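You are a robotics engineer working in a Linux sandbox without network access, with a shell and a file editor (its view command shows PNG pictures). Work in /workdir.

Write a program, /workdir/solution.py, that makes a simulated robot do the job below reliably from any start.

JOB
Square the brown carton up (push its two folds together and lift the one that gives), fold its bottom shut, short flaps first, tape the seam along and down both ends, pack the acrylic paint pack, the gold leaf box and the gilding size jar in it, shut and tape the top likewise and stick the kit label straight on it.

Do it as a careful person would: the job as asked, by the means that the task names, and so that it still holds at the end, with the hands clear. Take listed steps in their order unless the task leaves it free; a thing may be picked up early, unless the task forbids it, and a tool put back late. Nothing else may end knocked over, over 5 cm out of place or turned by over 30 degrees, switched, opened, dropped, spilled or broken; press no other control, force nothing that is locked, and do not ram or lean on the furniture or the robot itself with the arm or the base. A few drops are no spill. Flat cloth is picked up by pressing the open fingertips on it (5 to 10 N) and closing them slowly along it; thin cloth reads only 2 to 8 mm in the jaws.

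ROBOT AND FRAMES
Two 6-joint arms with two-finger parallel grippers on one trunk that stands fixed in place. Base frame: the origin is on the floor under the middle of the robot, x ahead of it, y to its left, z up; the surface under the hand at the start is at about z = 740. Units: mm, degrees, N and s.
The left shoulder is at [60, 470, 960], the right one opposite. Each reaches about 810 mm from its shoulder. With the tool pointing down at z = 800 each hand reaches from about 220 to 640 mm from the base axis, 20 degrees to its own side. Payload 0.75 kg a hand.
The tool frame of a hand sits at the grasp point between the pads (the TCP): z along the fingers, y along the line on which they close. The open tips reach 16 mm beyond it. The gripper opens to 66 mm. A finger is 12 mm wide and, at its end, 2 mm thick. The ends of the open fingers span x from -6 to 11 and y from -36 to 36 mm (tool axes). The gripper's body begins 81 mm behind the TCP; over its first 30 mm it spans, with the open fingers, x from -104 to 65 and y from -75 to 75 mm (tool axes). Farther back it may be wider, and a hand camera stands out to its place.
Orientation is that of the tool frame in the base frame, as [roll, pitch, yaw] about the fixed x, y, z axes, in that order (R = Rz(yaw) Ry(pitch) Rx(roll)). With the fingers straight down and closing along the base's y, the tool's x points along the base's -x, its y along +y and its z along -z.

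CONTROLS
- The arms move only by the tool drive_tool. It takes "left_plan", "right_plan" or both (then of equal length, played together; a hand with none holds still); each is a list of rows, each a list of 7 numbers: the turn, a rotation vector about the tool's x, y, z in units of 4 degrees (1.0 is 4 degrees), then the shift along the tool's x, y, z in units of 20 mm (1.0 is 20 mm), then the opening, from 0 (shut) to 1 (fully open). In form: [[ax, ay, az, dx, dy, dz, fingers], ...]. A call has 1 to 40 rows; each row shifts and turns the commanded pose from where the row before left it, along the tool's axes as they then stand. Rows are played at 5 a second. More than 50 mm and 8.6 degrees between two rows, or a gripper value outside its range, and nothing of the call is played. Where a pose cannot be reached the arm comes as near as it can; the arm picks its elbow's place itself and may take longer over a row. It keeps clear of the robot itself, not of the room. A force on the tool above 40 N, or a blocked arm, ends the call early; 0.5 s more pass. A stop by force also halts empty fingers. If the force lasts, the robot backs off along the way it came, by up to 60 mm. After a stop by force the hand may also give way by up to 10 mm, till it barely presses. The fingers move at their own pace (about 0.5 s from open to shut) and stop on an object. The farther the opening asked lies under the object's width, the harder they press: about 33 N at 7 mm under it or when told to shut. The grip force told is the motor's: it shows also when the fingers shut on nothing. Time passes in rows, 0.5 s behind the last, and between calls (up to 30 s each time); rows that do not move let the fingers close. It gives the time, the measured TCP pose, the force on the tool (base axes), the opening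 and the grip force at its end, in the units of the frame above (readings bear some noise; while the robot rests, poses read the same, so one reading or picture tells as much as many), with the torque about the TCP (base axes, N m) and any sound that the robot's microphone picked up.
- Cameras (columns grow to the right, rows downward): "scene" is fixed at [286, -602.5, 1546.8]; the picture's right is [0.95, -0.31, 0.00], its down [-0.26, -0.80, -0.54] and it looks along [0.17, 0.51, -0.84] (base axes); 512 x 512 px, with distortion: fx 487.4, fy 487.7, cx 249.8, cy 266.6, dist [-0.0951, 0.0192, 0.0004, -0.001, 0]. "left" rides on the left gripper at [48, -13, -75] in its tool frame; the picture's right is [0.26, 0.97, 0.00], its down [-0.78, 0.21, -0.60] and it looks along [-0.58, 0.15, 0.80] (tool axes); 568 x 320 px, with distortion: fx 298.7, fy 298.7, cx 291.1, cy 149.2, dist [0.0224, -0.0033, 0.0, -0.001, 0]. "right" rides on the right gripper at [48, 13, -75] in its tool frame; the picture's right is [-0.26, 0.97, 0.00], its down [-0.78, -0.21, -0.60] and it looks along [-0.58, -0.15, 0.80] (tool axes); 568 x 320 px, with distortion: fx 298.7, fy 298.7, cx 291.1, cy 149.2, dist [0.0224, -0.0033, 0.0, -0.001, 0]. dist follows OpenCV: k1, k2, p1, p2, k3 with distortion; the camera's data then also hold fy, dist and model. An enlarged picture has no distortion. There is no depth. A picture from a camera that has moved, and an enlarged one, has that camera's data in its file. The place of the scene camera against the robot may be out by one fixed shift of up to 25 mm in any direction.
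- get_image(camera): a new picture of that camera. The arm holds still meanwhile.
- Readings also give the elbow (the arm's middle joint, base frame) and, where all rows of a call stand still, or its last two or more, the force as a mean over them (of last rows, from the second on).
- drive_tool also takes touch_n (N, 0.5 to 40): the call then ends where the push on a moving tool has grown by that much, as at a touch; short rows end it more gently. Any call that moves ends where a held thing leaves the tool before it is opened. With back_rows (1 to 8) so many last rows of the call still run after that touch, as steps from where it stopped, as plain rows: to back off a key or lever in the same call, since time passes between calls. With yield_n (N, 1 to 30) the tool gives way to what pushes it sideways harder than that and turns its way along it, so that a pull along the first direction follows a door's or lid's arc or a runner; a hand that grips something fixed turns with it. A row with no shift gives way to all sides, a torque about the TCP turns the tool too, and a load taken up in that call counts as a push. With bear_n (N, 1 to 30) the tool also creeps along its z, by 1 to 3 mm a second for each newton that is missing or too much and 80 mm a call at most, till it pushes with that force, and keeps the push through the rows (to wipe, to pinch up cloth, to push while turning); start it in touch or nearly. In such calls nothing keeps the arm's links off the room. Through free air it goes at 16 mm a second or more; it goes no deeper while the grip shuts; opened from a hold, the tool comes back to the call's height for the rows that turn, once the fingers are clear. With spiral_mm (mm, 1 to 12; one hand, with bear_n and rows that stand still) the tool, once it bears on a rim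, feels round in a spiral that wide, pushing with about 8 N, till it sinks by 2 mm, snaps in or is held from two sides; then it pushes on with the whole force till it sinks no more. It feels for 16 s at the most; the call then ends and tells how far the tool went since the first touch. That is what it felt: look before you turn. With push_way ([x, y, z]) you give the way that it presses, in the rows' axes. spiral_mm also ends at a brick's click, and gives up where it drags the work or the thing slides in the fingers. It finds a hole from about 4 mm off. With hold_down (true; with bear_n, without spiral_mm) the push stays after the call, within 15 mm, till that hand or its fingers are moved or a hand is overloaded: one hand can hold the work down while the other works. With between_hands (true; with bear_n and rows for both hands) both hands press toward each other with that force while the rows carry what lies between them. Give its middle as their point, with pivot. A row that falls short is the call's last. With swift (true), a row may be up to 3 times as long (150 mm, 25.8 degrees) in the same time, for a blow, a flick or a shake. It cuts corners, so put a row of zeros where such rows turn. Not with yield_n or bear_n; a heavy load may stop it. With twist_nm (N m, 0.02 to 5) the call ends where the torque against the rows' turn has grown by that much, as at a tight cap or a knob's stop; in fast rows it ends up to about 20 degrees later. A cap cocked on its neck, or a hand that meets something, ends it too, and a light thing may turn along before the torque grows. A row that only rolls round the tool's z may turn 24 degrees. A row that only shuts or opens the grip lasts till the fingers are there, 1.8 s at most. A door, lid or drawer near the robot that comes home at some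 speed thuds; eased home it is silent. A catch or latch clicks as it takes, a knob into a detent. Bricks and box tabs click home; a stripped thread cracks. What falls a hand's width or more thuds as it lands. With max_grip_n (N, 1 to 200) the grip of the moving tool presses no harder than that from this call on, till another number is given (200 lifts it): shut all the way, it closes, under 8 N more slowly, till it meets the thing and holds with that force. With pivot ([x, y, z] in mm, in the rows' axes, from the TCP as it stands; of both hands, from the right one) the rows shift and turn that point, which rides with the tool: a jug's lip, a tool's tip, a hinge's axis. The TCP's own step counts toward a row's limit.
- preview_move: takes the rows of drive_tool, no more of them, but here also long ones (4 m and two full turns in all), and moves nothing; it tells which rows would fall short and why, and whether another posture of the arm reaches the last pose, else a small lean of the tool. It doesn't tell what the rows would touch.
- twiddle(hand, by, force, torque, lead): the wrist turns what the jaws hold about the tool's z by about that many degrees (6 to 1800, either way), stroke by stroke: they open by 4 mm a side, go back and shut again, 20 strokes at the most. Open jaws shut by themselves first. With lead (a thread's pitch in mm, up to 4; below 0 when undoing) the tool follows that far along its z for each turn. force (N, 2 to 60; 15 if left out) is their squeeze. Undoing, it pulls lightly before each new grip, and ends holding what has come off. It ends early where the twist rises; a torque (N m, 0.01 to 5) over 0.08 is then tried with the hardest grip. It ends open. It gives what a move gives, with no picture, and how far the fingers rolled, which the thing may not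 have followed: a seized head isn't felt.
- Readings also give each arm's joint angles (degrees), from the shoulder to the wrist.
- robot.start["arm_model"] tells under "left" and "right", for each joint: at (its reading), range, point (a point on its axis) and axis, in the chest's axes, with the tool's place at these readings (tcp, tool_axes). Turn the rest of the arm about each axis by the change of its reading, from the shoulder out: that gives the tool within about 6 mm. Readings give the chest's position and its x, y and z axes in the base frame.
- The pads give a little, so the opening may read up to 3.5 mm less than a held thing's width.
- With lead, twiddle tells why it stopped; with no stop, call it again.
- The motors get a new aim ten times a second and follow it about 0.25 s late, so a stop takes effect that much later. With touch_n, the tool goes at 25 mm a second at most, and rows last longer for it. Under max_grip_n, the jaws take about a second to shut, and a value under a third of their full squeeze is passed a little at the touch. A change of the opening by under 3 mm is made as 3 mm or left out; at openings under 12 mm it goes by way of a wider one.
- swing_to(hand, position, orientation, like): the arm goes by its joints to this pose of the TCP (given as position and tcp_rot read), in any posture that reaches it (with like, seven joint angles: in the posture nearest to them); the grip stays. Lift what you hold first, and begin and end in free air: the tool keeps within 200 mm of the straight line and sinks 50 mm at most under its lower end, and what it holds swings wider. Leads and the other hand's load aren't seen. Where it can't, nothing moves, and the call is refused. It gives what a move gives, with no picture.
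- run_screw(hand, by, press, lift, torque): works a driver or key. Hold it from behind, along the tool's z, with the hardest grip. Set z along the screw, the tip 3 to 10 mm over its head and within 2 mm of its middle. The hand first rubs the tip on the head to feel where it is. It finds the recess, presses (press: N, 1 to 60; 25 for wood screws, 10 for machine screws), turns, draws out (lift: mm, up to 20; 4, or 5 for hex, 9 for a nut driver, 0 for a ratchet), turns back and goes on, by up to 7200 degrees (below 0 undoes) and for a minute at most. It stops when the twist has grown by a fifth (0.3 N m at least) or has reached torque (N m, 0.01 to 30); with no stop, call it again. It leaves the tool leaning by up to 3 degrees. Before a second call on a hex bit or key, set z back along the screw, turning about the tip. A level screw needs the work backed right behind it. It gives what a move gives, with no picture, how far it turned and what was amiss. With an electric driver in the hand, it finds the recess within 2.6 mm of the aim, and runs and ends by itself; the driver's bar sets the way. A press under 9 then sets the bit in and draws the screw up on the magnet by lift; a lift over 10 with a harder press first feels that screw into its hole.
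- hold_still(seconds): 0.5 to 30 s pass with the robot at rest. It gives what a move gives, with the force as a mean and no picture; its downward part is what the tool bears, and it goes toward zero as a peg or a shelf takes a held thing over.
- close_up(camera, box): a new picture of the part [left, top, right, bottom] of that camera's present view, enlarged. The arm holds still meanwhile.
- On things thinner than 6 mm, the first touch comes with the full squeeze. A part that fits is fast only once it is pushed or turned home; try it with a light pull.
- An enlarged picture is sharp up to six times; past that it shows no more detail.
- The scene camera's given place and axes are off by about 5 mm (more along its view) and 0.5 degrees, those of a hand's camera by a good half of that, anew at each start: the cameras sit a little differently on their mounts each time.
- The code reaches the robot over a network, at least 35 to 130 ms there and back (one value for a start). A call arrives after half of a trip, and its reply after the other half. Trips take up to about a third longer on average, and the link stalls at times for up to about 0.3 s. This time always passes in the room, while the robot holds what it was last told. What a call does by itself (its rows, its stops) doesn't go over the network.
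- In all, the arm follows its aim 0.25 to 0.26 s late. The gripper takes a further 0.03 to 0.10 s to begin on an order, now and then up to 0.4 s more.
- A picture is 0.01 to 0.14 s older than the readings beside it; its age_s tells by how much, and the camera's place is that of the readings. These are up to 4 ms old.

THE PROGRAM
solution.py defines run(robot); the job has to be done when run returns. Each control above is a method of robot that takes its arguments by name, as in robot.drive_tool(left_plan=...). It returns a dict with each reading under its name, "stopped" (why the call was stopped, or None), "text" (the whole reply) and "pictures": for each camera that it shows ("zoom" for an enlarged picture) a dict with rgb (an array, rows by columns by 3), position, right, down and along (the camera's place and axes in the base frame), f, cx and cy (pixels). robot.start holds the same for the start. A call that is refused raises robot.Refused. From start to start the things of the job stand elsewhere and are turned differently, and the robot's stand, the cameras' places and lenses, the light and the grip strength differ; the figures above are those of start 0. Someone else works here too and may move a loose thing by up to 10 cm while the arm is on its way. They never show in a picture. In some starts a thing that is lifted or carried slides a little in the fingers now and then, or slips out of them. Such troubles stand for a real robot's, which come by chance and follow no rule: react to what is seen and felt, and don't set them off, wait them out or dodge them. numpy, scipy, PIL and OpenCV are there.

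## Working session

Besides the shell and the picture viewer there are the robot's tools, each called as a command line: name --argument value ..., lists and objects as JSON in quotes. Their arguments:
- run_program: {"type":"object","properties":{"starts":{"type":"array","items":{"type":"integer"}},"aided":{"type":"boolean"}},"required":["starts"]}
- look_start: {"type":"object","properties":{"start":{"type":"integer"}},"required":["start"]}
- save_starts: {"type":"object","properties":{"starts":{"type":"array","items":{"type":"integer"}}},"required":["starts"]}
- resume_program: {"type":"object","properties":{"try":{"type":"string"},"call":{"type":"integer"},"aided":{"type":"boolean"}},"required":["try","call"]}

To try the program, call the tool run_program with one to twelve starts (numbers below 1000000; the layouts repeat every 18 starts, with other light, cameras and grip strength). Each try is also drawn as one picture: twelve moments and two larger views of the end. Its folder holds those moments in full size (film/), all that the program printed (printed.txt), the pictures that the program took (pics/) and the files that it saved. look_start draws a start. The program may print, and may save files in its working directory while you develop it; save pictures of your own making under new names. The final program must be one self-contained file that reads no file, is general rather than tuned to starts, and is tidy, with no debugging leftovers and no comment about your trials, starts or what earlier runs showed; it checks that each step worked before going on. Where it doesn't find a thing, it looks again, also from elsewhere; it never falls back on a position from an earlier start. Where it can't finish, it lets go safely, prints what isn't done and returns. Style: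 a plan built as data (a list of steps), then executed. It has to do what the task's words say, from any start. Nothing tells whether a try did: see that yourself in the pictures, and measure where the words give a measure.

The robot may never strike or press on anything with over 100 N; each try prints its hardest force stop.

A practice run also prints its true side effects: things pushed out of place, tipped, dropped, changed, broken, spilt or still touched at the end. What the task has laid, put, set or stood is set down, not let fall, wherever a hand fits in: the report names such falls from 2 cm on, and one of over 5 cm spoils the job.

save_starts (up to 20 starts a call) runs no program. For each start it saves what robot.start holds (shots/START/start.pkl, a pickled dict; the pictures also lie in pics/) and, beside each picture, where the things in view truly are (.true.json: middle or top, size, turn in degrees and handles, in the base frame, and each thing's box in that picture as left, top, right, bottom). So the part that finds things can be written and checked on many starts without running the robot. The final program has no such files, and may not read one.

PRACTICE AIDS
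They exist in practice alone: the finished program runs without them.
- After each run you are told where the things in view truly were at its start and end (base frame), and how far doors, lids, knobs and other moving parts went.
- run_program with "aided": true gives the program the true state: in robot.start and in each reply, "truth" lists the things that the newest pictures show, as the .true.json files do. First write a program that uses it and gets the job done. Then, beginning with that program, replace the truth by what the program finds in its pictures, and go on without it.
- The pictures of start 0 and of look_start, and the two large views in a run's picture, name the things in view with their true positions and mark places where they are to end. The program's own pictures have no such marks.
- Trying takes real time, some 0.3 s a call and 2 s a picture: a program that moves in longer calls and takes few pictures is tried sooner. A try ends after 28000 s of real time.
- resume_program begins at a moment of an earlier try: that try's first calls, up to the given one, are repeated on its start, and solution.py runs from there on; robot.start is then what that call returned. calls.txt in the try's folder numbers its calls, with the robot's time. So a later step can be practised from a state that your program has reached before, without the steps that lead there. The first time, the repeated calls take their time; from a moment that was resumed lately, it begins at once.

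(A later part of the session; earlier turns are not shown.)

```bash
cd /workdir/src; cat s1_geom.py s3_world.py
```

```text
"""Erect the brown carton, pack the kit, tape the carton shut and label it.

Lengths are in mm, angles in degrees, forces in N. Poses are 4x4 matrices in the base frame.
A hand's frame has the tool's axes and sits between the fingertips. PLAN, at the end of the
file, lists the steps; run() works through it.
"""
import itertools
import math
from contextlib import suppress
from dataclasses import dataclass, field, replace
from functools import cache, partial
from typing import Callable, NamedTuple

import cv2
import numpy as np
from scipy.linalg import solveh_banded
from scipy.optimize import least_squares
from scipy.sparse.csgraph import dijkstra
from scipy.spatial.transform import Rotation


class Trouble(Exception):
    """Something did not go as planned."""


class NoWay(Trouble):
    """An arm cannot get to where it is wanted."""


def require(condition, complaint):
    if not condition:
        raise Trouble(complaint)


# ---------------------------------------------------------------------------- geometry

X, Y, Z = np.eye(3)
NOWHERE = np.zeros(3)


def vec(*values):
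    return np.array(values, float)


def unit(v):
    return v / np.linalg.norm(v, axis=-1, keepdims=True)


def wrap(degrees, period=360):
    return (degrees + period / 2) % period - period / 2


def sin(degrees):
    return np.sin(np.radians(degrees))


def cos(degrees):
    return np.cos(np.radians(degrees))


def azimuth(v):
    return np.degrees(np.arctan2(v[1], v[0]))


def shift(x=0.0, y=0.0, z=0.0):
    pose = np.eye(4)
    pose[:3, 3] = x, y, z
    return pose


def spin(axis, degrees):
    """Turn about a coordinate axis; an array of angles gives an array of poses."""
    i, j = (axis + 1) % 3, (axis + 2) % 3
    pose = np.zeros(np.shape(degrees) + (4, 4))
    pose[..., axis, axis] = pose[..., 3, 3] = 1
    pose[..., i, i] = pose[..., j, j] = cos(degrees)
    pose[..., j, i] = sin(degrees)
    pose[..., i, j] = -pose[..., j, i]
    return pose


rot_x, rot_y, rot_z = (partial(spin, axis) for axis in range(3))


def nudge(values):
    """Pose from a shift and a rotation vector."""
    pose = shift(*values[:3])
    pose[:3, :3] = Rotation.from_rotvec(values[3:6], degrees=True).as_matrix()
    return pose


def turn_of(pose):
    return Rotation.from_matrix(pose[..., :3, :3]).as_rotvec(degrees=True)


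def origin(pose):
    return pose[..., :3, 3]


def heading(pose):
    return azimuth(pose[:3, 0])


def invert(pose):
    return np.linalg.inv(pose)


def place(pose, points):
    return np.asarray(points, float) @ np.swapaxes(pose[..., :3, :3], -1, -2) + (
        origin(pose) if pose.ndim == 2 else origin(pose)[..., None, :])


def blend(first, last, shares):
    """Poses on the straight way from one pose to another."""
    poses = np.tile(first, (len(shares), 1, 1))
    turns = np.outer(shares, turn_of(invert(first) @ last))
    poses[:, :3, :3] = first[:3, :3] @ Rotation.from_rotvec(turns, degrees=True).as_matrix()
    poses[:, :3, 3] += np.outer(shares, origin(last) - origin(first))
    return poses


def aim(toward, dip, roll=0.0):
    """A hand pointing to an azimuth and `dip` below level; with no roll its jaws open sideways
    and its camera is underneath."""
    return rot_z(toward) @ rot_y(dip + 90) @ rot_z(roll)


def back(distance):
    return shift(z=-distance)


class Box(NamedTuple):
    """A box or, if it is round, the cylinder about its z axis."""
    pose: np.ndarray
    half: np.ndarray
    colour: str = ""
    is_round: bool = False

    def moved(self, motion):
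        return self._replace(pose=motion @ self.pose)

    def distance(self, points):
        local = np.abs((points - origin(self.pose)) @ self.pose[:3, :3])
        if self.is_round:
            local[..., 0], local[..., 1] = np.hypot(local[..., 0], local[..., 1]), 0
        over = local - self.half
        return np.linalg.norm(np.maximum(over, 0), axis=-1) + np.minimum(over.max(-1), 0)

    def dots(self, spacing):
        """A grid of points that fills the box."""
        axes = [np.linspace(-h, h, 2 + int(2 * h / spacing)) for h in self.half]
        local = np.stack(np.meshgrid(*axes), -1).reshape(-1, 3)
        if self.is_round:
            local[:, :2] /= np.maximum(np.hypot(*local[:, :2].T) / self.half[0], 1)[:, None]
        return place(self.pose, local)


def box_between(low, high, colour="", is_round=False):
    low, high = vec(*low), vec(*high)
    return Box(shift(*(low + high) / 2), (high - low) / 2, colour, is_round)


def drum(centre, radius, height, colour):
    return Box(shift(*centre), vec(radius, radius, height / 2), colour, True)


def gaps(balls, boxes, far=60.0):
    """Least gap between each set of balls (x, y, z, radius) and the boxes, up to `far`."""
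    flat = balls.reshape(-1, 4)
    least = np.full(len(flat), far)
    for box in boxes:
        reach = np.abs(box.pose[:3, :3]) @ box.half + far
        near = (np.abs(flat[:, :3] - origin(box.pose)) - flat[:, 3:] < reach).all(1)
        if near.any():
            least[near] = np.minimum(least[near], box.distance(flat[near, :3]) - flat[near, 3])
    return least.reshape(balls.shape[:-1]).min(-1)


def ball_gaps(first, second):
    """Least gap between two sets of balls, row by row."""
    apart = np.linalg.norm(first[..., :, None, :3] - second[..., None, :, :3], axis=-1)
    return (apart - first[..., :, None, 3] - second[..., None, :, 3]).min((-1, -2))


def as_balls(points, radius=0.0):
    return np.concatenate([points, np.full(points.shape[:-1] + (1,), radius)], -1)


def place_balls(pose, balls):
    points = place(pose, balls[:, :3])
    return np.concatenate([points, np.broadcast_to(balls[:, 3:], points.shape[:-1] + (1,))], -1)


# ---------------------------------------------------------------------------- the things

TABLE = 740.0
LENGTH, WIDTH, CARD, FLAP = 210.0, 150.0, 3.5, 76.0
LONG_HINGE, SHORT_HINGE = 50.5, 47.0            # from the carton's middle
LONG_FLAP, SHORT_FLAP = 204.0, 142.0
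FAR, LEFT, NEAR, RIGHT = range(4)               # the walls of a carton that stands
FLAT = 2.0                                      # angle between the walls of the flat carton

ROBOT_BOXES = [box_between((-260, -640, 700), (195, 640, 835))] + [
    box_between((-20, y - 80, 835), (140, y + 80, 990)) for y in (-470, 470)]
# Till the table has been looked over: anything low in front, anything tall at the back.
UNSEEN = [box_between((200, -800, 0), (900, 600, 860)), box_between((620, -800, 0), (900, 600, 1100))]

# The label sticks out of the feeder toward its -x.
LABEL_LENGTH, LABEL_WIDTH, LABEL_EDGE, FEEDER_HEIGHT = 114.0, 76.0, -83.0, 75.0
LABEL = Box(shift(), vec(LABEL_LENGTH / 2, LABEL_WIDTH / 2, .2), "white")
FEEDER = [LABEL.moved(shift(LABEL_EDGE + LABEL_LENGTH / 2, 0, FEEDER_HEIGHT)),
          box_between((-59, -60, 0), (59, 60, FEEDER_HEIGHT - .5))]

LEAFLET = [box_between((0, -210, 0), (2, 210, 297), "white").moved(rot_y(27.5)),
           box_between((10, -210, 0), (193, 210, 5))]

# The tape gun's frame: x from the handle to the roller, z along the roll's axle.
GUN_HEIGHT, GUN_WEIGHT = 29.0, 4.0
ROLL, ROLLER, BLADE = vec(36.5, 10, 0), vec(141, -50, 1), vec(129.5, -23.5, 1)
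ROLLER_RADIUS = 12.5
GUN = [drum(ROLL, 36, 52, "red"), drum(ROLL, 52, 49, "orange"),
       box_between((-151, -27.5, -16), (-25, -8, 16), "red"), box_between((80, -63, -29), (154, -15, 29))]
GUN_BALLS = np.array(
    [(*(ROLL + 28 * vec(cos(a), sin(a), 0)), 31) for a in range(0, 360, 45)]
    + [(x, -18, 0, 20) for x in range(-138, -20, 28)]
    + [(x, y, z, 14) for x, y in ((141, -50), (122, -32), (100, -35)) for z in (-15, 15)], float)


@dataclass
class Thing:
    """A rigid thing. It has no pose till it is found, nor while it is held or packed."""
    name: str
    shape: list
    grain: float = 9.0          # steps in which to search for it
    turns: float = 180.0        # how far from its usual heading it can look different
    height: float = 0.0         # of its frame over the table
    pose: np.ndarray = None

    @property
    def spread(self):
        return vec(15, 15, 10 if self.turns else 0)

    def boxes(self):
        return [] if self.pose is None else [box.moved(self.pose) for box in self.shape]

    def at(self, pose):
        return replace(self, pose=pose)

    def varied(self, values):
        return self.at(shift(*values[:2]) @ self.pose @ rot_z(values[2]))

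    def rivals(self):
        """Other shapes that the thing may have where it is."""
        return []

    def postures(self):
        """The ways in which it may rest on the table."""
        return [self if self.pose is not None else self.at(shift(z=TABLE + self.height))]


@dataclass
class Item(Thing):
    """A thing to pack; its frame is at the middle of its foot, x along its length."""
    spot: tuple = ()            # where it goes in the carton, but for the signs
    slot: np.ndarray = None     # its pose in the carton, once it is packed

    @classmethod
    def sized(cls, name, size, colour, spot, is_round=False):
        box = Box(shift(z=size[2] / 2), vec(*size) / 2, colour, is_round)
        return cls(name, [box], turns=0 if is_round else 90, spot=spot)

    @property
    def size(self):
        return 2 * self.shape[0].half

    def box(self, pose=None):
        return self.shape[0].moved(self.pose if pose is None else pose)


@dataclass
class Carton:
    """The pose is at the carton's middle, x along the long walls and z along the folds.

    flaps[0] are the flaps at the +z end and flaps[1] the others, each angle counted inward from
    its wall's plane. Of a carton that stands, z points up and x to the left; of one that lies,
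    y points up.
    """
    pose: np.ndarray
    shear: float = 90.0
    flaps: np.ndarray = field(default_factory=lambda: np.zeros((2, 4)))
    name, grain, turns = "carton", 14.0, 45.0

    @classmethod
    def lying(cls, base, shear):
        """On a long wall whose middle is at `base` on the table, +z toward the base's -x."""
        across = vec(cos(shear), sin(shear), 0) * WIDTH / 2
        return cls(base @ shift(z=CARD) @ rot_z(-90) @ rot_x(90) @ shift(*across), shear)

    @property
    def base(self):
        return self.pose @ invert(Carton.lying(np.eye(4), self.shear).pose)

    @property
    def stands(self):
        return abs(self.pose[2, 2]) > .7

    @property
    def spread(self):
        """How far a look may correct the place, the heading, the shear and each flap."""
        if self.shear < 20:
            return np.r_[15, 15, 8, np.zeros(9)]
        loose = (self.flaps < 60) * (vec(12, 1.5) if self.stands else vec(4, 4))[:, None]
        return np.r_[15, 15, 8, 4, loose.ravel()]

    def at(self, pose):
        return replace(self, pose=pose)

    def varied(self, values):
        shear = self.shear + values[3]
        if self.stands:
            pose = shift(*values[:2]) @ self.pose @ rot_z(values[2])
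        else:
            pose = Carton.lying(shift(*values[:2]) @ self.base @ rot_z(values[2]), shear).pose
        return Carton(pose, shear, self.flaps + values[4:].reshape(2, 4))

    def rivals(self):
        if not self.stands:
            return [Carton.lying(self.base, shear) for shear in range(2, 125, 15)
                    if abs(shear - self.shear) > 10 and self.flaps.max() < 45]
        return [self.with_flaps([wall], angle) for wall in range(4) for angle in (-30, 5, 45, 80)
                if abs(angle - self.flaps[0, wall]) > 20]

    def postures(self):
        tipped = self.tipped()
        turned = [tipped, tipped.tipped().tipped()] if self.shear > 60 else []
        return [self] + [each.moved_to(0, 0, heading(self.pose)).upright() for each in turned]

    def moved_to(self, x, y, toward):
        """The carton on the table at that place, its left end pointing toward that azimuth."""
        height = WIDTH / 2 + CARD
        if self.stands:
            height = LONG_HINGE + (CARD / 2 if self.upright().flaps[1].min() > 45 else FLAP)
        turned = rot_z(wrap(toward - heading(self.pose), 180))[:3, :3] @ self.pose[:3, :3]
        pose = shift(x, y, TABLE + height)
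        pose[:3, :3] = turned
        return self.at(pose)

    def tipped(self):
        return self.at(self.pose @ rot_x(math.copysign(90, self.pose[1, 0])))

    def with_flaps(self, walls, angle):
        flaps = self.flaps.copy()
        flaps[0, list(walls)] = angle
        return replace(self, flaps=flaps)

    def upright(self):
        """The same carton; if it stands, described with z upward and x to the left."""
        carton = self
        if not carton.stands:
            return carton
        if carton.pose[2, 2] < 0:
            carton = Carton(carton.pose @ rot_x(180), 180 - carton.shear,
                            carton.flaps[::-1, [NEAR, LEFT, FAR, RIGHT]])
        if abs(wrap(heading(carton.pose) - 105)) > 90:
            carton = Carton(carton.pose @ rot_z(180), carton.shear, np.roll(carton.flaps, 2, 1))
        return carton

    def boxes(self):
        """For each wall: the wall, its flap at +z and its flap at -z."""
        along, across = X * LENGTH / 2, vec(cos(self.shear), sin(self.shear), 0) * WIDTH / 2
        sides = ((-across, 0), (along, self.shear), (across, 180), (-along, self.shear + 180))
        panels = []
        for wall, (middle, direction) in enumerate(sides):
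            width, hinge, flap = ((WIDTH, SHORT_HINGE, SHORT_FLAP) if wall % 2
                                  else (LENGTH, LONG_HINGE, LONG_FLAP))
            plane = self.pose @ shift(*middle) @ rot_z(direction) @ shift(y=-CARD / 2)
            panels.append(Box(plane, vec(width / 2, CARD / 2, hinge), "card"))
            for end, angle in zip((1, -1), self.flaps[:, wall]):
                pose = plane @ shift(z=end * hinge) @ rot_x(-end * angle) @ shift(z=end * FLAP / 2)
                panels.append(Box(pose, vec(flap, CARD, FLAP) / 2, "card"))
        return panels


class Room:
    """What the arms must keep off. Outside of routes, fingers and loads may reach the table."""

    def __init__(self, boxes):
        self.boxes = ROBOT_BOXES + boxes

    def gaps(self, balls, strict=False):
        low = balls[..., FIRST_FOREARM_BALL:None if strict else FIRST_FINGER_BALL, :]
        return np.minimum(gaps(balls[..., FIRST_FOREARM_BALL:, :], self.boxes),
                          (low[..., 2] - low[..., 3]).min(-1) - TABLE)


class Scene:
    """Where the things are believed to be."""

    def __init__(self):
        self.carton = None
        self.items = [Item.sized("acrylic paint pack", (110, 52, 28), "green", (38, 0)),
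                      Item.sized("gold leaf box", (85, 50, 32), "glossy", (38, 22)),
                      Item.sized("gilding size jar", (48, 48, 41), "pale", (38, 46), is_round=True)]
        self.gun = Thing("tape gun", GUN, turns=80, height=GUN_HEIGHT)
        self.feeder = Thing("label feeder", FEEDER, turns=60)
        self.leaflet = Thing("leaflet", LEAFLET, grain=20, turns=20)
        self.unseen = UNSEEN
        self.seams = 0          # that are taped
        self.near_edge, self.left_edge = 200.0, 500.0       # of the table

    @property
    def table(self):
        return box_between((self.near_edge, self.left_edge - 1300, TABLE - 20),
                           (self.near_edge + 700, self.left_edge, TABLE), "table")

    def things(self):
        return [thing for thing in (self.carton, self.gun, self.feeder, self.leaflet, *self.items)
                if thing is not None and thing.pose is not None]

    def loose_items(self):
        return [item for item in self.items if item.pose is not None]

    def boxes(self, *but):
        left_out = [thing.name for thing in but]
        return [box for thing in self.things() if thing.name not in left_out for box in thing.boxes()]

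    def room(self, *but):
        return Room(self.unseen + self.boxes(*but))
```

```bash
cd /workdir/src; cat s2_arm.py
```

```text
# ---------------------------------------------------------------------------- the arms

TIP = 16.0                                      # fingertips beyond the TCP
JAWS = 66.0
ELBOW, FOREARM, HAND = vec(59.55, 0, 300), 300.0, 199.8 + TIP
JOINT_LOW, JOINT_HIGH = vec(-175, -104, 2, -175, -105, -175), vec(175, 70, 178, 175, 126, 175)
JOINT_AXIS = (2, 1, 1, 2, 1, 2)
JOINT_SWEEP = vec(9, 9, 7, 3.5, 3.5, 2)         # mm that the arm moves for a degree
SAG = vec(0, .145, .125, .5, .35, 0)            # degrees per N m of the arm's own weight
GIVE = vec(.66, .115, .126, .4, .7, 2.7)        # degrees per N m of load
FRICTION = vec(.18, .65, .4, .12, .12, .25)     # degrees by which a joint trails
MASSES = ((1, .79, (41.7, 0, 210)), (2, .32, (0, 0, 105)), (3, .41, (0, 0, -45)),
          (4, .12, (0, 0, 45)), (5, .85, (-12, 0, 105 - HAND)))

UPPER_ARM_BALLS = np.array([(0, 0, z, 48) for z in range(0, 300, 55)] + [(45, 0, 300, 62)], float)
FOREARM_BALLS = np.array([(0, 0, z, 38) for z in range(50, 280, 45)] + [(0, 0, 300, 45)], float)
PALM_BALLS = np.array(
    [(x, y, -100, 16) for x in (-16, 16) for y in np.linspace(-61, 61, 7)]
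    + [(50, y, -94, 17) for y in (-12, 12)]
    + [(x, y, z, 19) for x, z in ((-86, -116), (-64, -128), (-42, -136)) for y in (-6, 6)]
    + [(0, 0, z, 42) for z in (-140, -175)], float)
FINGER_BALLS = np.array(
    [(x, 2, -2, 3) for x in (-4, 6)] + [(x, 5, -16, 5) for x in (-7, 8)]
    + [(x, 9, -33, 7) for x in (-11, 11)] + [(x, 12, -50, 9) for x in (-14, 0, 14)]
    + [(x, 16, -72, 12) for x in (-16, 0, 16)], float)


@dataclass
class Load:
    """What a hand holds, in the hand's frame."""
    balls: np.ndarray = field(default_factory=lambda: np.zeros((0, 4)))
    weight: float = 0.0
    centre: np.ndarray = field(default_factory=NOWHERE.copy)
    contact: np.ndarray = field(default_factory=NOWHERE.copy)    # where pushes act


class Arm:
    """Kinematics of one arm, and the orders that bring its soft joints to where they are wanted.

    A row is six true joint angles, the opening of the jaws and the force to push with.
    """

    def __init__(self, name):
        self.name = name
        self.side = 1 if name == "left" else -1
        self.shoulder = vec(60, 470 * self.side, 960)
        self.sense = vec(-self.side, 1, 1, -self.side, 1, -self.side)
        self.offsets = np.zeros(6)      # true joint angles less those read
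        self.read = np.zeros(6)
        self.width = JAWS
        self.strength = 0.0             # the hardest grip so far
        self.row = np.zeros(10)         # the row last aimed at
        self.ordered = np.zeros(6)      # the joint angles last ordered for it
        self.trail = np.zeros(6)        # which way each joint went last
        self.trim = np.zeros(6)
        self.load = Load()

    @property
    def joints(self):
        return self.read + self.offsets

    @property
    def pose(self):
        return self.hand(self.joints)

    @property
    def target(self):
        return self.hand(self.row[:6])

    @property
    def miss(self):
        """From where the hand is to where it is aimed."""
        return origin(self.target) - origin(self.pose)

    @property
    def push(self):
        return self.row[7:]

    @property
    def is_free(self):
        return not self.push.any() and not self.load.weight

    def links(self, joints):
        """The frame behind each joint; the last is the hand's."""
        steps = (shift(*self.shoulder), shift(), shift(*ELBOW), shift(z=FOREARM), shift(),
                 shift(z=HAND))
        frames, frame = [], np.eye(4)
        for i, step in enumerate(steps):
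            frame = frame @ step @ spin(JOINT_AXIS[i], self.sense[i] * joints[..., i])
            frames.append(frame)
        return np.stack(frames, -3)

    def hand(self, joints):
        return self.links(joints)[..., 5, :, :]

    def axes(self, links):
        return np.stack([self.sense[i] * links[..., i, :3, a]
                         for i, a in enumerate(JOINT_AXIS)], -2)

    def solve(self, poses):
        """Joint angles for the poses, wrist bent forward and wrist flipped; NaN out of reach."""
        reach = origin(poses) - HAND * poses[..., :3, 2] - self.shoulder
        span, upper = np.linalg.norm(reach, axis=-1), np.linalg.norm(ELBOW)
        crank = np.degrees(math.atan2(ELBOW[0], ELBOW[2]))
        with np.errstate(invalid="ignore"):
            bend = np.arccos((span ** 2 - upper ** 2 - FOREARM ** 2) / (2 * upper * FOREARM))
            rise = np.arccos((upper ** 2 + span ** 2 - FOREARM ** 2) / (2 * upper * span))
        waist = azimuth(reach.T)
        lean = np.degrees(np.arccos(reach[..., 2] / span) - rise) - crank
        elbow = np.degrees(bend) + crank
        wrist = np.swapaxes(rot_z(waist) @ rot_y(lean + elbow), -1, -2) @ poses
        joints = self.sense * np.stack([
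            waist, lean, elbow, azimuth(wrist[..., :2, 2].T),
            np.degrees(np.arccos(np.clip(wrist[..., 2, 2], -1, 1))),
            azimuth((wrist[..., 2, :2] * (-1, 1)).T)], -1)
        return np.stack([joints, wrap(joints * (1, 1, 1, 1, -1, 1) + (0, 0, 0, 180, 0, 180))])

    def follow(self, poses, start):
        """Joint angles along a row of poses, each nearest to the one before."""
        path = []
        for pair in np.swapaxes(self.solve(poses), 0, 1):
            steps = wrap(pair - start)
            start = start + steps[np.argmin(np.abs(steps).sum(1))]
            path.append(start)

    def balls(self, joints, grip, load=None):
        """The arm as balls: upper arm first, then forearm and palm, then fingers, then the load."""
        links = self.links(joints)
        parts = [place_balls(links[..., link, :, :], balls) for link, balls in
                 ((1, UPPER_ARM_BALLS), (2, FOREARM_BALLS), (5, PALM_BALLS))]
        opened = shift() + np.multiply.outer(grip * JAWS / 2, shift(y=1) - shift())
        parts += [place_balls(links[..., 5, :, :] @ np.diag([1, side, 1, 1]) @ opened, FINGER_BALLS)
                  for side in (1, -1)]
        parts.append(place_balls(links[..., 5, :, :], (load or self.load).balls))
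        return np.concatenate(parts, -2)

    def body(self):
        return self.balls(self.joints, self.width / JAWS)

    def torques(self, links, point, force):
        arms = (point[..., None, :] - origin(links)) / 1000
        return (np.cross(self.axes(links), arms) * force[..., None, :]).sum(-1)

    def orders_for(self, rows):
        """Joint angles to order for the rows, allowing for weight, friction, load and push."""
        joints, links = rows[:, :6], self.links(rows[:, :6])
        trails = []
        for step in np.diff(joints, axis=0, prepend=self.row[None, :6]):
            self.trail = np.clip(self.trail + step / .15, -1, 1)
            trails.append(self.trail)
        self.row = rows[-1].copy()

        def torques(link, point, force):
            return self.torques(links, place(links[:, link], [point])[:, 0], force)

        weight = sum(torques(link, point, 9.81 * mass * Z) * (np.arange(6) <= link)
                     for link, mass, point in MASSES)
        load = (torques(5, self.load.contact, rows[:, 7:])
                + torques(5, self.load.centre, self.load.weight * Z))
        return joints - self.offsets + SAG * weight + GIVE * load + FRICTION * trails + self.trim

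    def take_reading(self, reply):
        self.width = reply[self.name + "_gripper_width"]
        self.strength = max(self.strength, reply[self.name + "_grip_force"])
        self.read = np.delete(reply[self.name + "_joint angles"], 2)
        pose = shift(*reply[self.name + "_position"])
        pose[:3, :3] = Rotation.from_euler(
            "xyz", reply[self.name + "_tcp_rot"], degrees=True).as_matrix()
        finer = self.follow((pose @ shift(z=TIP))[None], self.read)[0]
        if np.abs(finer - self.read).max() < .3:
            self.read = finer

    def start_afresh(self):
        """Take the place where the arm stands as its aim."""
        self.row = np.r_[self.joints, self.row[6], NOWHERE]
        self.ordered = self.read.copy()
        self.trim = np.zeros(6)


# ---------------------------------------------------------------------------- tracks and routes

FIRST_FOREARM_BALL = len(UPPER_ARM_BALLS)
FIRST_FINGER_BALL = FIRST_FOREARM_BALL + len(FOREARM_BALLS) + len(PALM_BALLS)
AMPLE = 12.0            # degrees or mm to spare that count as plenty
ROUTE_GAP = 22.0


class Key(NamedTuple):
    """A pose for a hand to go to, with its opening and push there and the speed on the way."""
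    pose: np.ndarray
    grip: float
    push: np.ndarray = NOWHERE
    pace: float = 20.0      # mm a row
    rows: int = 1           # rows at the least


class Leg(NamedTuple):
    name: str
    arm: Arm
    stretches: list         # for each key, the rows from the key before up to it

    def reversed(self):
        return self._replace(stretches=[rows[::-1] for rows in self.stretches[::-1]])


class Track:
    """A hand's way through named legs of keys, solved for the joints.

    `spare` is the least that the way keeps from joint limits and from obstacles.
    """

    def __init__(self, arm, legs, room, start=None, load=None, solver=None):
        self.arm, self.load, self.spans = arm, load or Load(), {}
        last = next(iter(legs.values()))[0]
        if start is not None:
            last = Key(arm.hand(start[:6]), start[6], start[7:])
        poses, extras = [last.pose], [np.r_[last.grip, last.push]]
        for name, keys in legs.items():
            self.spans[name] = []
            for key in keys:
                step = invert(last.pose) @ key.pose
                count = math.ceil(max(key.rows, np.linalg.norm(origin(step)) / key.pace,
                                      np.linalg.norm(turn_of(step)) / 5))
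                shares = np.arange(1, count + 1) / count
                self.spans[name].append(slice(len(poses) - 1, len(poses) + count))
                poses.extend(blend(last.pose, key.pose, shares))
                extras.extend(extras[-1] + np.outer(shares, np.r_[key.grip, key.push] - extras[-1]))
                last = key
        self.rows, self.spare = None, -math.inf
        poses = np.array(poses)
        both = arm.solve(poses)
        if np.isnan(both).any():
            return
        if solver:
            paths = solver(arm, poses)
        else:
            paths = [arm.follow(poses, first)
                     for first in (both[:, 0] if start is None else [start[:6]])]
        path = max(paths, key=lambda p: min(joint_spare(p), AMPLE) - np.abs(p[:, 3]).mean() / 90)
        self.rows, self.spare = np.hstack([path, extras]), min(joint_spare(path), AMPLE)
        if self.spare > 0:
            self.spare = min(self.spare, room.gaps(self.balls()).min() - 3)

    def balls(self):
        return self.arm.balls(self.rows[:, :6], self.rows[:, 6], self.load)

    def __getitem__(self, name):
        return Leg(name, self.arm, [self.rows[span] for span in self.spans[name]])


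def joint_spare(path):
    """Degrees to spare to joint limits, to the stretched elbow and to a whirling wrist."""
    whirl = np.abs(np.diff(path, axis=0)).max(initial=0)
    return min((path - JOINT_LOW).min() - 3, (JOINT_HIGH - path).min() - 3,
               path[:, 2].min() - 22, 35 - whirl)


def best_of(options, spare=lambda option: option.spare):
    """The first option with plenty to spare, else the one with most."""
    best, most = None, -math.inf
    for option in options:
        value = spare(option)
        if best is None or value > most + .5:
            best, most = option, value
        if most >= AMPLE - .5:
            break
    return best


def resample(rows, count):
    """`count` rows evenly along the given ones, less the first."""
    at = np.linspace(0, len(rows) - 1, count + 1)[1:]
    return np.column_stack([np.interp(at, np.arange(len(rows)), column) for column in rows.T])


def sweep(joints):
    return np.linalg.norm(joints * JOINT_SWEEP, axis=-1)


def find_route(arm, goal, free_gap):
    """Waypoints in joint space from the arm's aim to the goal; `free_gap` rates joint angles."""
    ends = np.array([arm.row[:6], goal])
    end_gaps = np.minimum(free_gap(ends), ROUTE_GAP)

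    def is_free(a, b):
        line = np.linspace(a, b, 2 + int(sweep(b - a) / 20))
        needed = (end_gaps[:, None] - 3 + sweep(line - ends[:, None]) / 10).min(0)
        return (free_gap(line) >= np.minimum(needed, ROUTE_GAP)).all()

    def usable(nodes):
        nodes = [n for n in nodes if joint_spare(n[None]) > 0]
        return [n for n in nodes if free_gap(n[None])[0] > ROUTE_GAP]

    nodes = list(ends) + usable(
        arm.follow((shift(z=up) @ arm.hand(end) @ back(away))[None], end)[0]
        for end in ends for up, away in ((0, 60), (60, 0), (60, 60), (140, 0), (140, 90), (240, 40)))
    verdicts, dice = {}, np.random.default_rng(0)
    for _ in range(8):
        costs = sweep(np.array(nodes)[:, None] - np.array(nodes)) + 100
        while True:
            for (i, j), free in verdicts.items():
                if not free:
                    costs[i, j] = costs[j, i] = 0
            _, before = dijkstra(costs, indices=1, return_predecessors=True)
            if before[0] < 0:
                break
            way = [0]
            while way[-1] != 1:
                way.append(before[way[-1]])
            for edge in zip(way, way[1:]):
                if edge not in verdicts:
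                    verdicts[edge] = is_free(nodes[edge[0]], nodes[edge[1]])
                if not verdicts[edge]:
                    break
            else:
                return [nodes[i] for i in way]
        shares = np.clip(dice.uniform(-.5, 1.5, (16, 6)), 0, 1)
        extra = ends[0] + shares * (ends[1] - ends[0]) + dice.normal(0, 15, (16, 6))
        extra[:, 1:3] = dice.uniform((-55, 50), (15, 125), (16, 2))
        nodes += usable(extra)
    raise NoWay(f"the {arm.name} arm finds no free way")


# ---------------------------------------------------------------------------- driving

class Rig:
    """Both arms of the robot, driven in true joint angles."""

    def __init__(self, robot):
        self.robot = robot
        self.left, self.right = self.arms = Arm("left"), Arm("right")
        self.sounds = []
        self.note(robot.start)
        for arm in self.arms:
            arm.row[6] = min(arm.width / JAWS, 1)
            arm.start_afresh()

    def other(self, arm):
        return self.right if arm is self.left else self.left

    def note(self, reply):
        for arm in self.arms:
            if arm.name + "_position" in reply:
                arm.take_reading(reply)
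        self.sounds += [line for line in reply["text"].split("\n") if line.startswith("heard")]
        return reply

    def call(self, control, **arguments):
        try:
            return self.note(getattr(self.robot, control)(**arguments))
        except self.robot.Refused as refusal:
            raise Trouble(f"{control} was refused: {refusal}") from None

    def wait(self, seconds):
        self.call("hold_still", seconds=seconds)

    def drive(self, rows, **options):
        """Play rows, given as {arm: rows}; steps too long for the robot are divided."""
        orders = {}
        for arm, own in rows.items():
            first = np.r_[arm.ordered, arm.row[6]]
            orders[arm] = np.vstack([first, np.c_[arm.orders_for(own), own[:, 6]]])
            arm.ordered = orders[arm][-1, :6]
        sizes = [np.abs(tool_steps(arm, own)) for arm, own in orders.items()]
        parts = np.ceil(np.max([np.maximum(np.linalg.norm(s[:, :3], axis=1) / 2,
                                           np.linalg.norm(s[:, 3:], axis=1) / 2.3)
                                for s in sizes], 0) + 1e-9).astype(int)
        plans = {}
        for arm, own in orders.items():
            own = np.vstack([own[:1]] + [resample(own[i:i + 2], n) for i, n in enumerate(parts)])
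            plans[arm.name + "_plan"] = np.c_[tool_steps(arm, own), own[1:, 6].clip(0, 1)].tolist()
        for i in range(0, parts.sum(), 40):
            reply = self.call("drive_tool", **{k: p[i:i + 40] for k, p in plans.items()}, **options)
            if reply["stopped"]:
                for arm in rows:
                    arm.start_afresh()
                raise Trouble(f"a move was stopped: {reply['stopped']}")

    def play(self, *legs, **options):
        """Drive the arms through their legs, key by key in step with each other."""
        rows = {leg.arm: [] for leg in legs}
        for stretches in zip(*(leg.stretches for leg in legs)):
            count = max(map(len, stretches)) - 1
            for leg, stretch in zip(legs, stretches):
                rows[leg.arm].extend(resample(stretch, count))
        self.drive({arm: np.array(own) for arm, own in rows.items()}, **options)

    def settle(self, *arms, within=1.0):
        """Trim the orders till the hands stand at their aims, apart from the way they push."""
        for _ in range(4):
            errors = {}
            for arm in arms:
                miss, push = arm.miss, arm.push
                held_off = push * (miss @ push) / (push @ push + 1e-9)
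                if np.linalg.norm(miss - held_off) > within:
                    wanted = arm.follow((shift(*-held_off) @ arm.target)[None], arm.row[:6])[0]
                    errors[arm] = np.clip(np.nan_to_num(wanted - arm.joints), -3, 3)
            if not errors:
                return
            for arm, error in errors.items():
                arm.trim = arm.trim + error
                arm.trail = np.clip(arm.trail + error / .15, -1, 1)
            self.drive({arm: arm.row[None] for arm in errors})

    def swing(self, arm, joints):
        """Go to joint angles near by as an absolute order, which also sets the wrist's posture."""
        ordered = arm.orders_for(np.r_[joints, arm.row[6], NOWHERE][None])[0]
        pose = arm.hand(ordered) @ back(TIP)
        angles = Rotation.from_matrix(pose[:3, :3]).as_euler("xyz", degrees=True)
        self.call("swing_to", hand=arm.name, position=origin(pose).tolist(),
                  orientation=angles.tolist(), like=np.insert(ordered, 2, 0).tolist())
        arm.ordered = ordered

    def travel(self, arm, goal, room, grip=None):
        """Bring an arm to joint angles on a way that is clear of the room and the other arm."""
        grip = arm.row[6] if grip is None else grip
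        other, widest = self.other(arm).body(), max(grip, arm.width / JAWS)

        def free_gap(joints):
            balls = arm.balls(joints, widest)
            return np.minimum(room.gaps(balls, strict=True), ball_gaps(balls, other) - 10)

        route = find_route(arm, goal, free_gap)
        path = []
        for a, b in zip(route, route[1:]):
            count = 2 + int(max(sweep(b - a) / 32, np.abs(b - a)[3:].sum() / 8))
            shares = np.arange(1, count + 1) / count
            path.extend(a + np.outer(shares - sin(360 * shares) / 12, b - a))
        arm.trim = np.zeros(6)
        extras = np.zeros((len(path), 4))
        extras[:, 0] = np.linspace(arm.row[6], grip, len(path) + 1)[1:]
        self.drive({arm: np.hstack([path, extras])})
        if sweep(arm.joints - goal) > 40:
            self.swing(arm, goal)


def tool_steps(arm, orders):
    """The robot's rows, less the opening, that lead from each set of joint angles to the next."""
    poses = arm.hand(orders[:, :6]) @ back(TIP)
    steps = invert(poses[:-1]) @ poses[1:]
    return np.c_[turn_of(steps) / 4, origin(steps) / 20]
```

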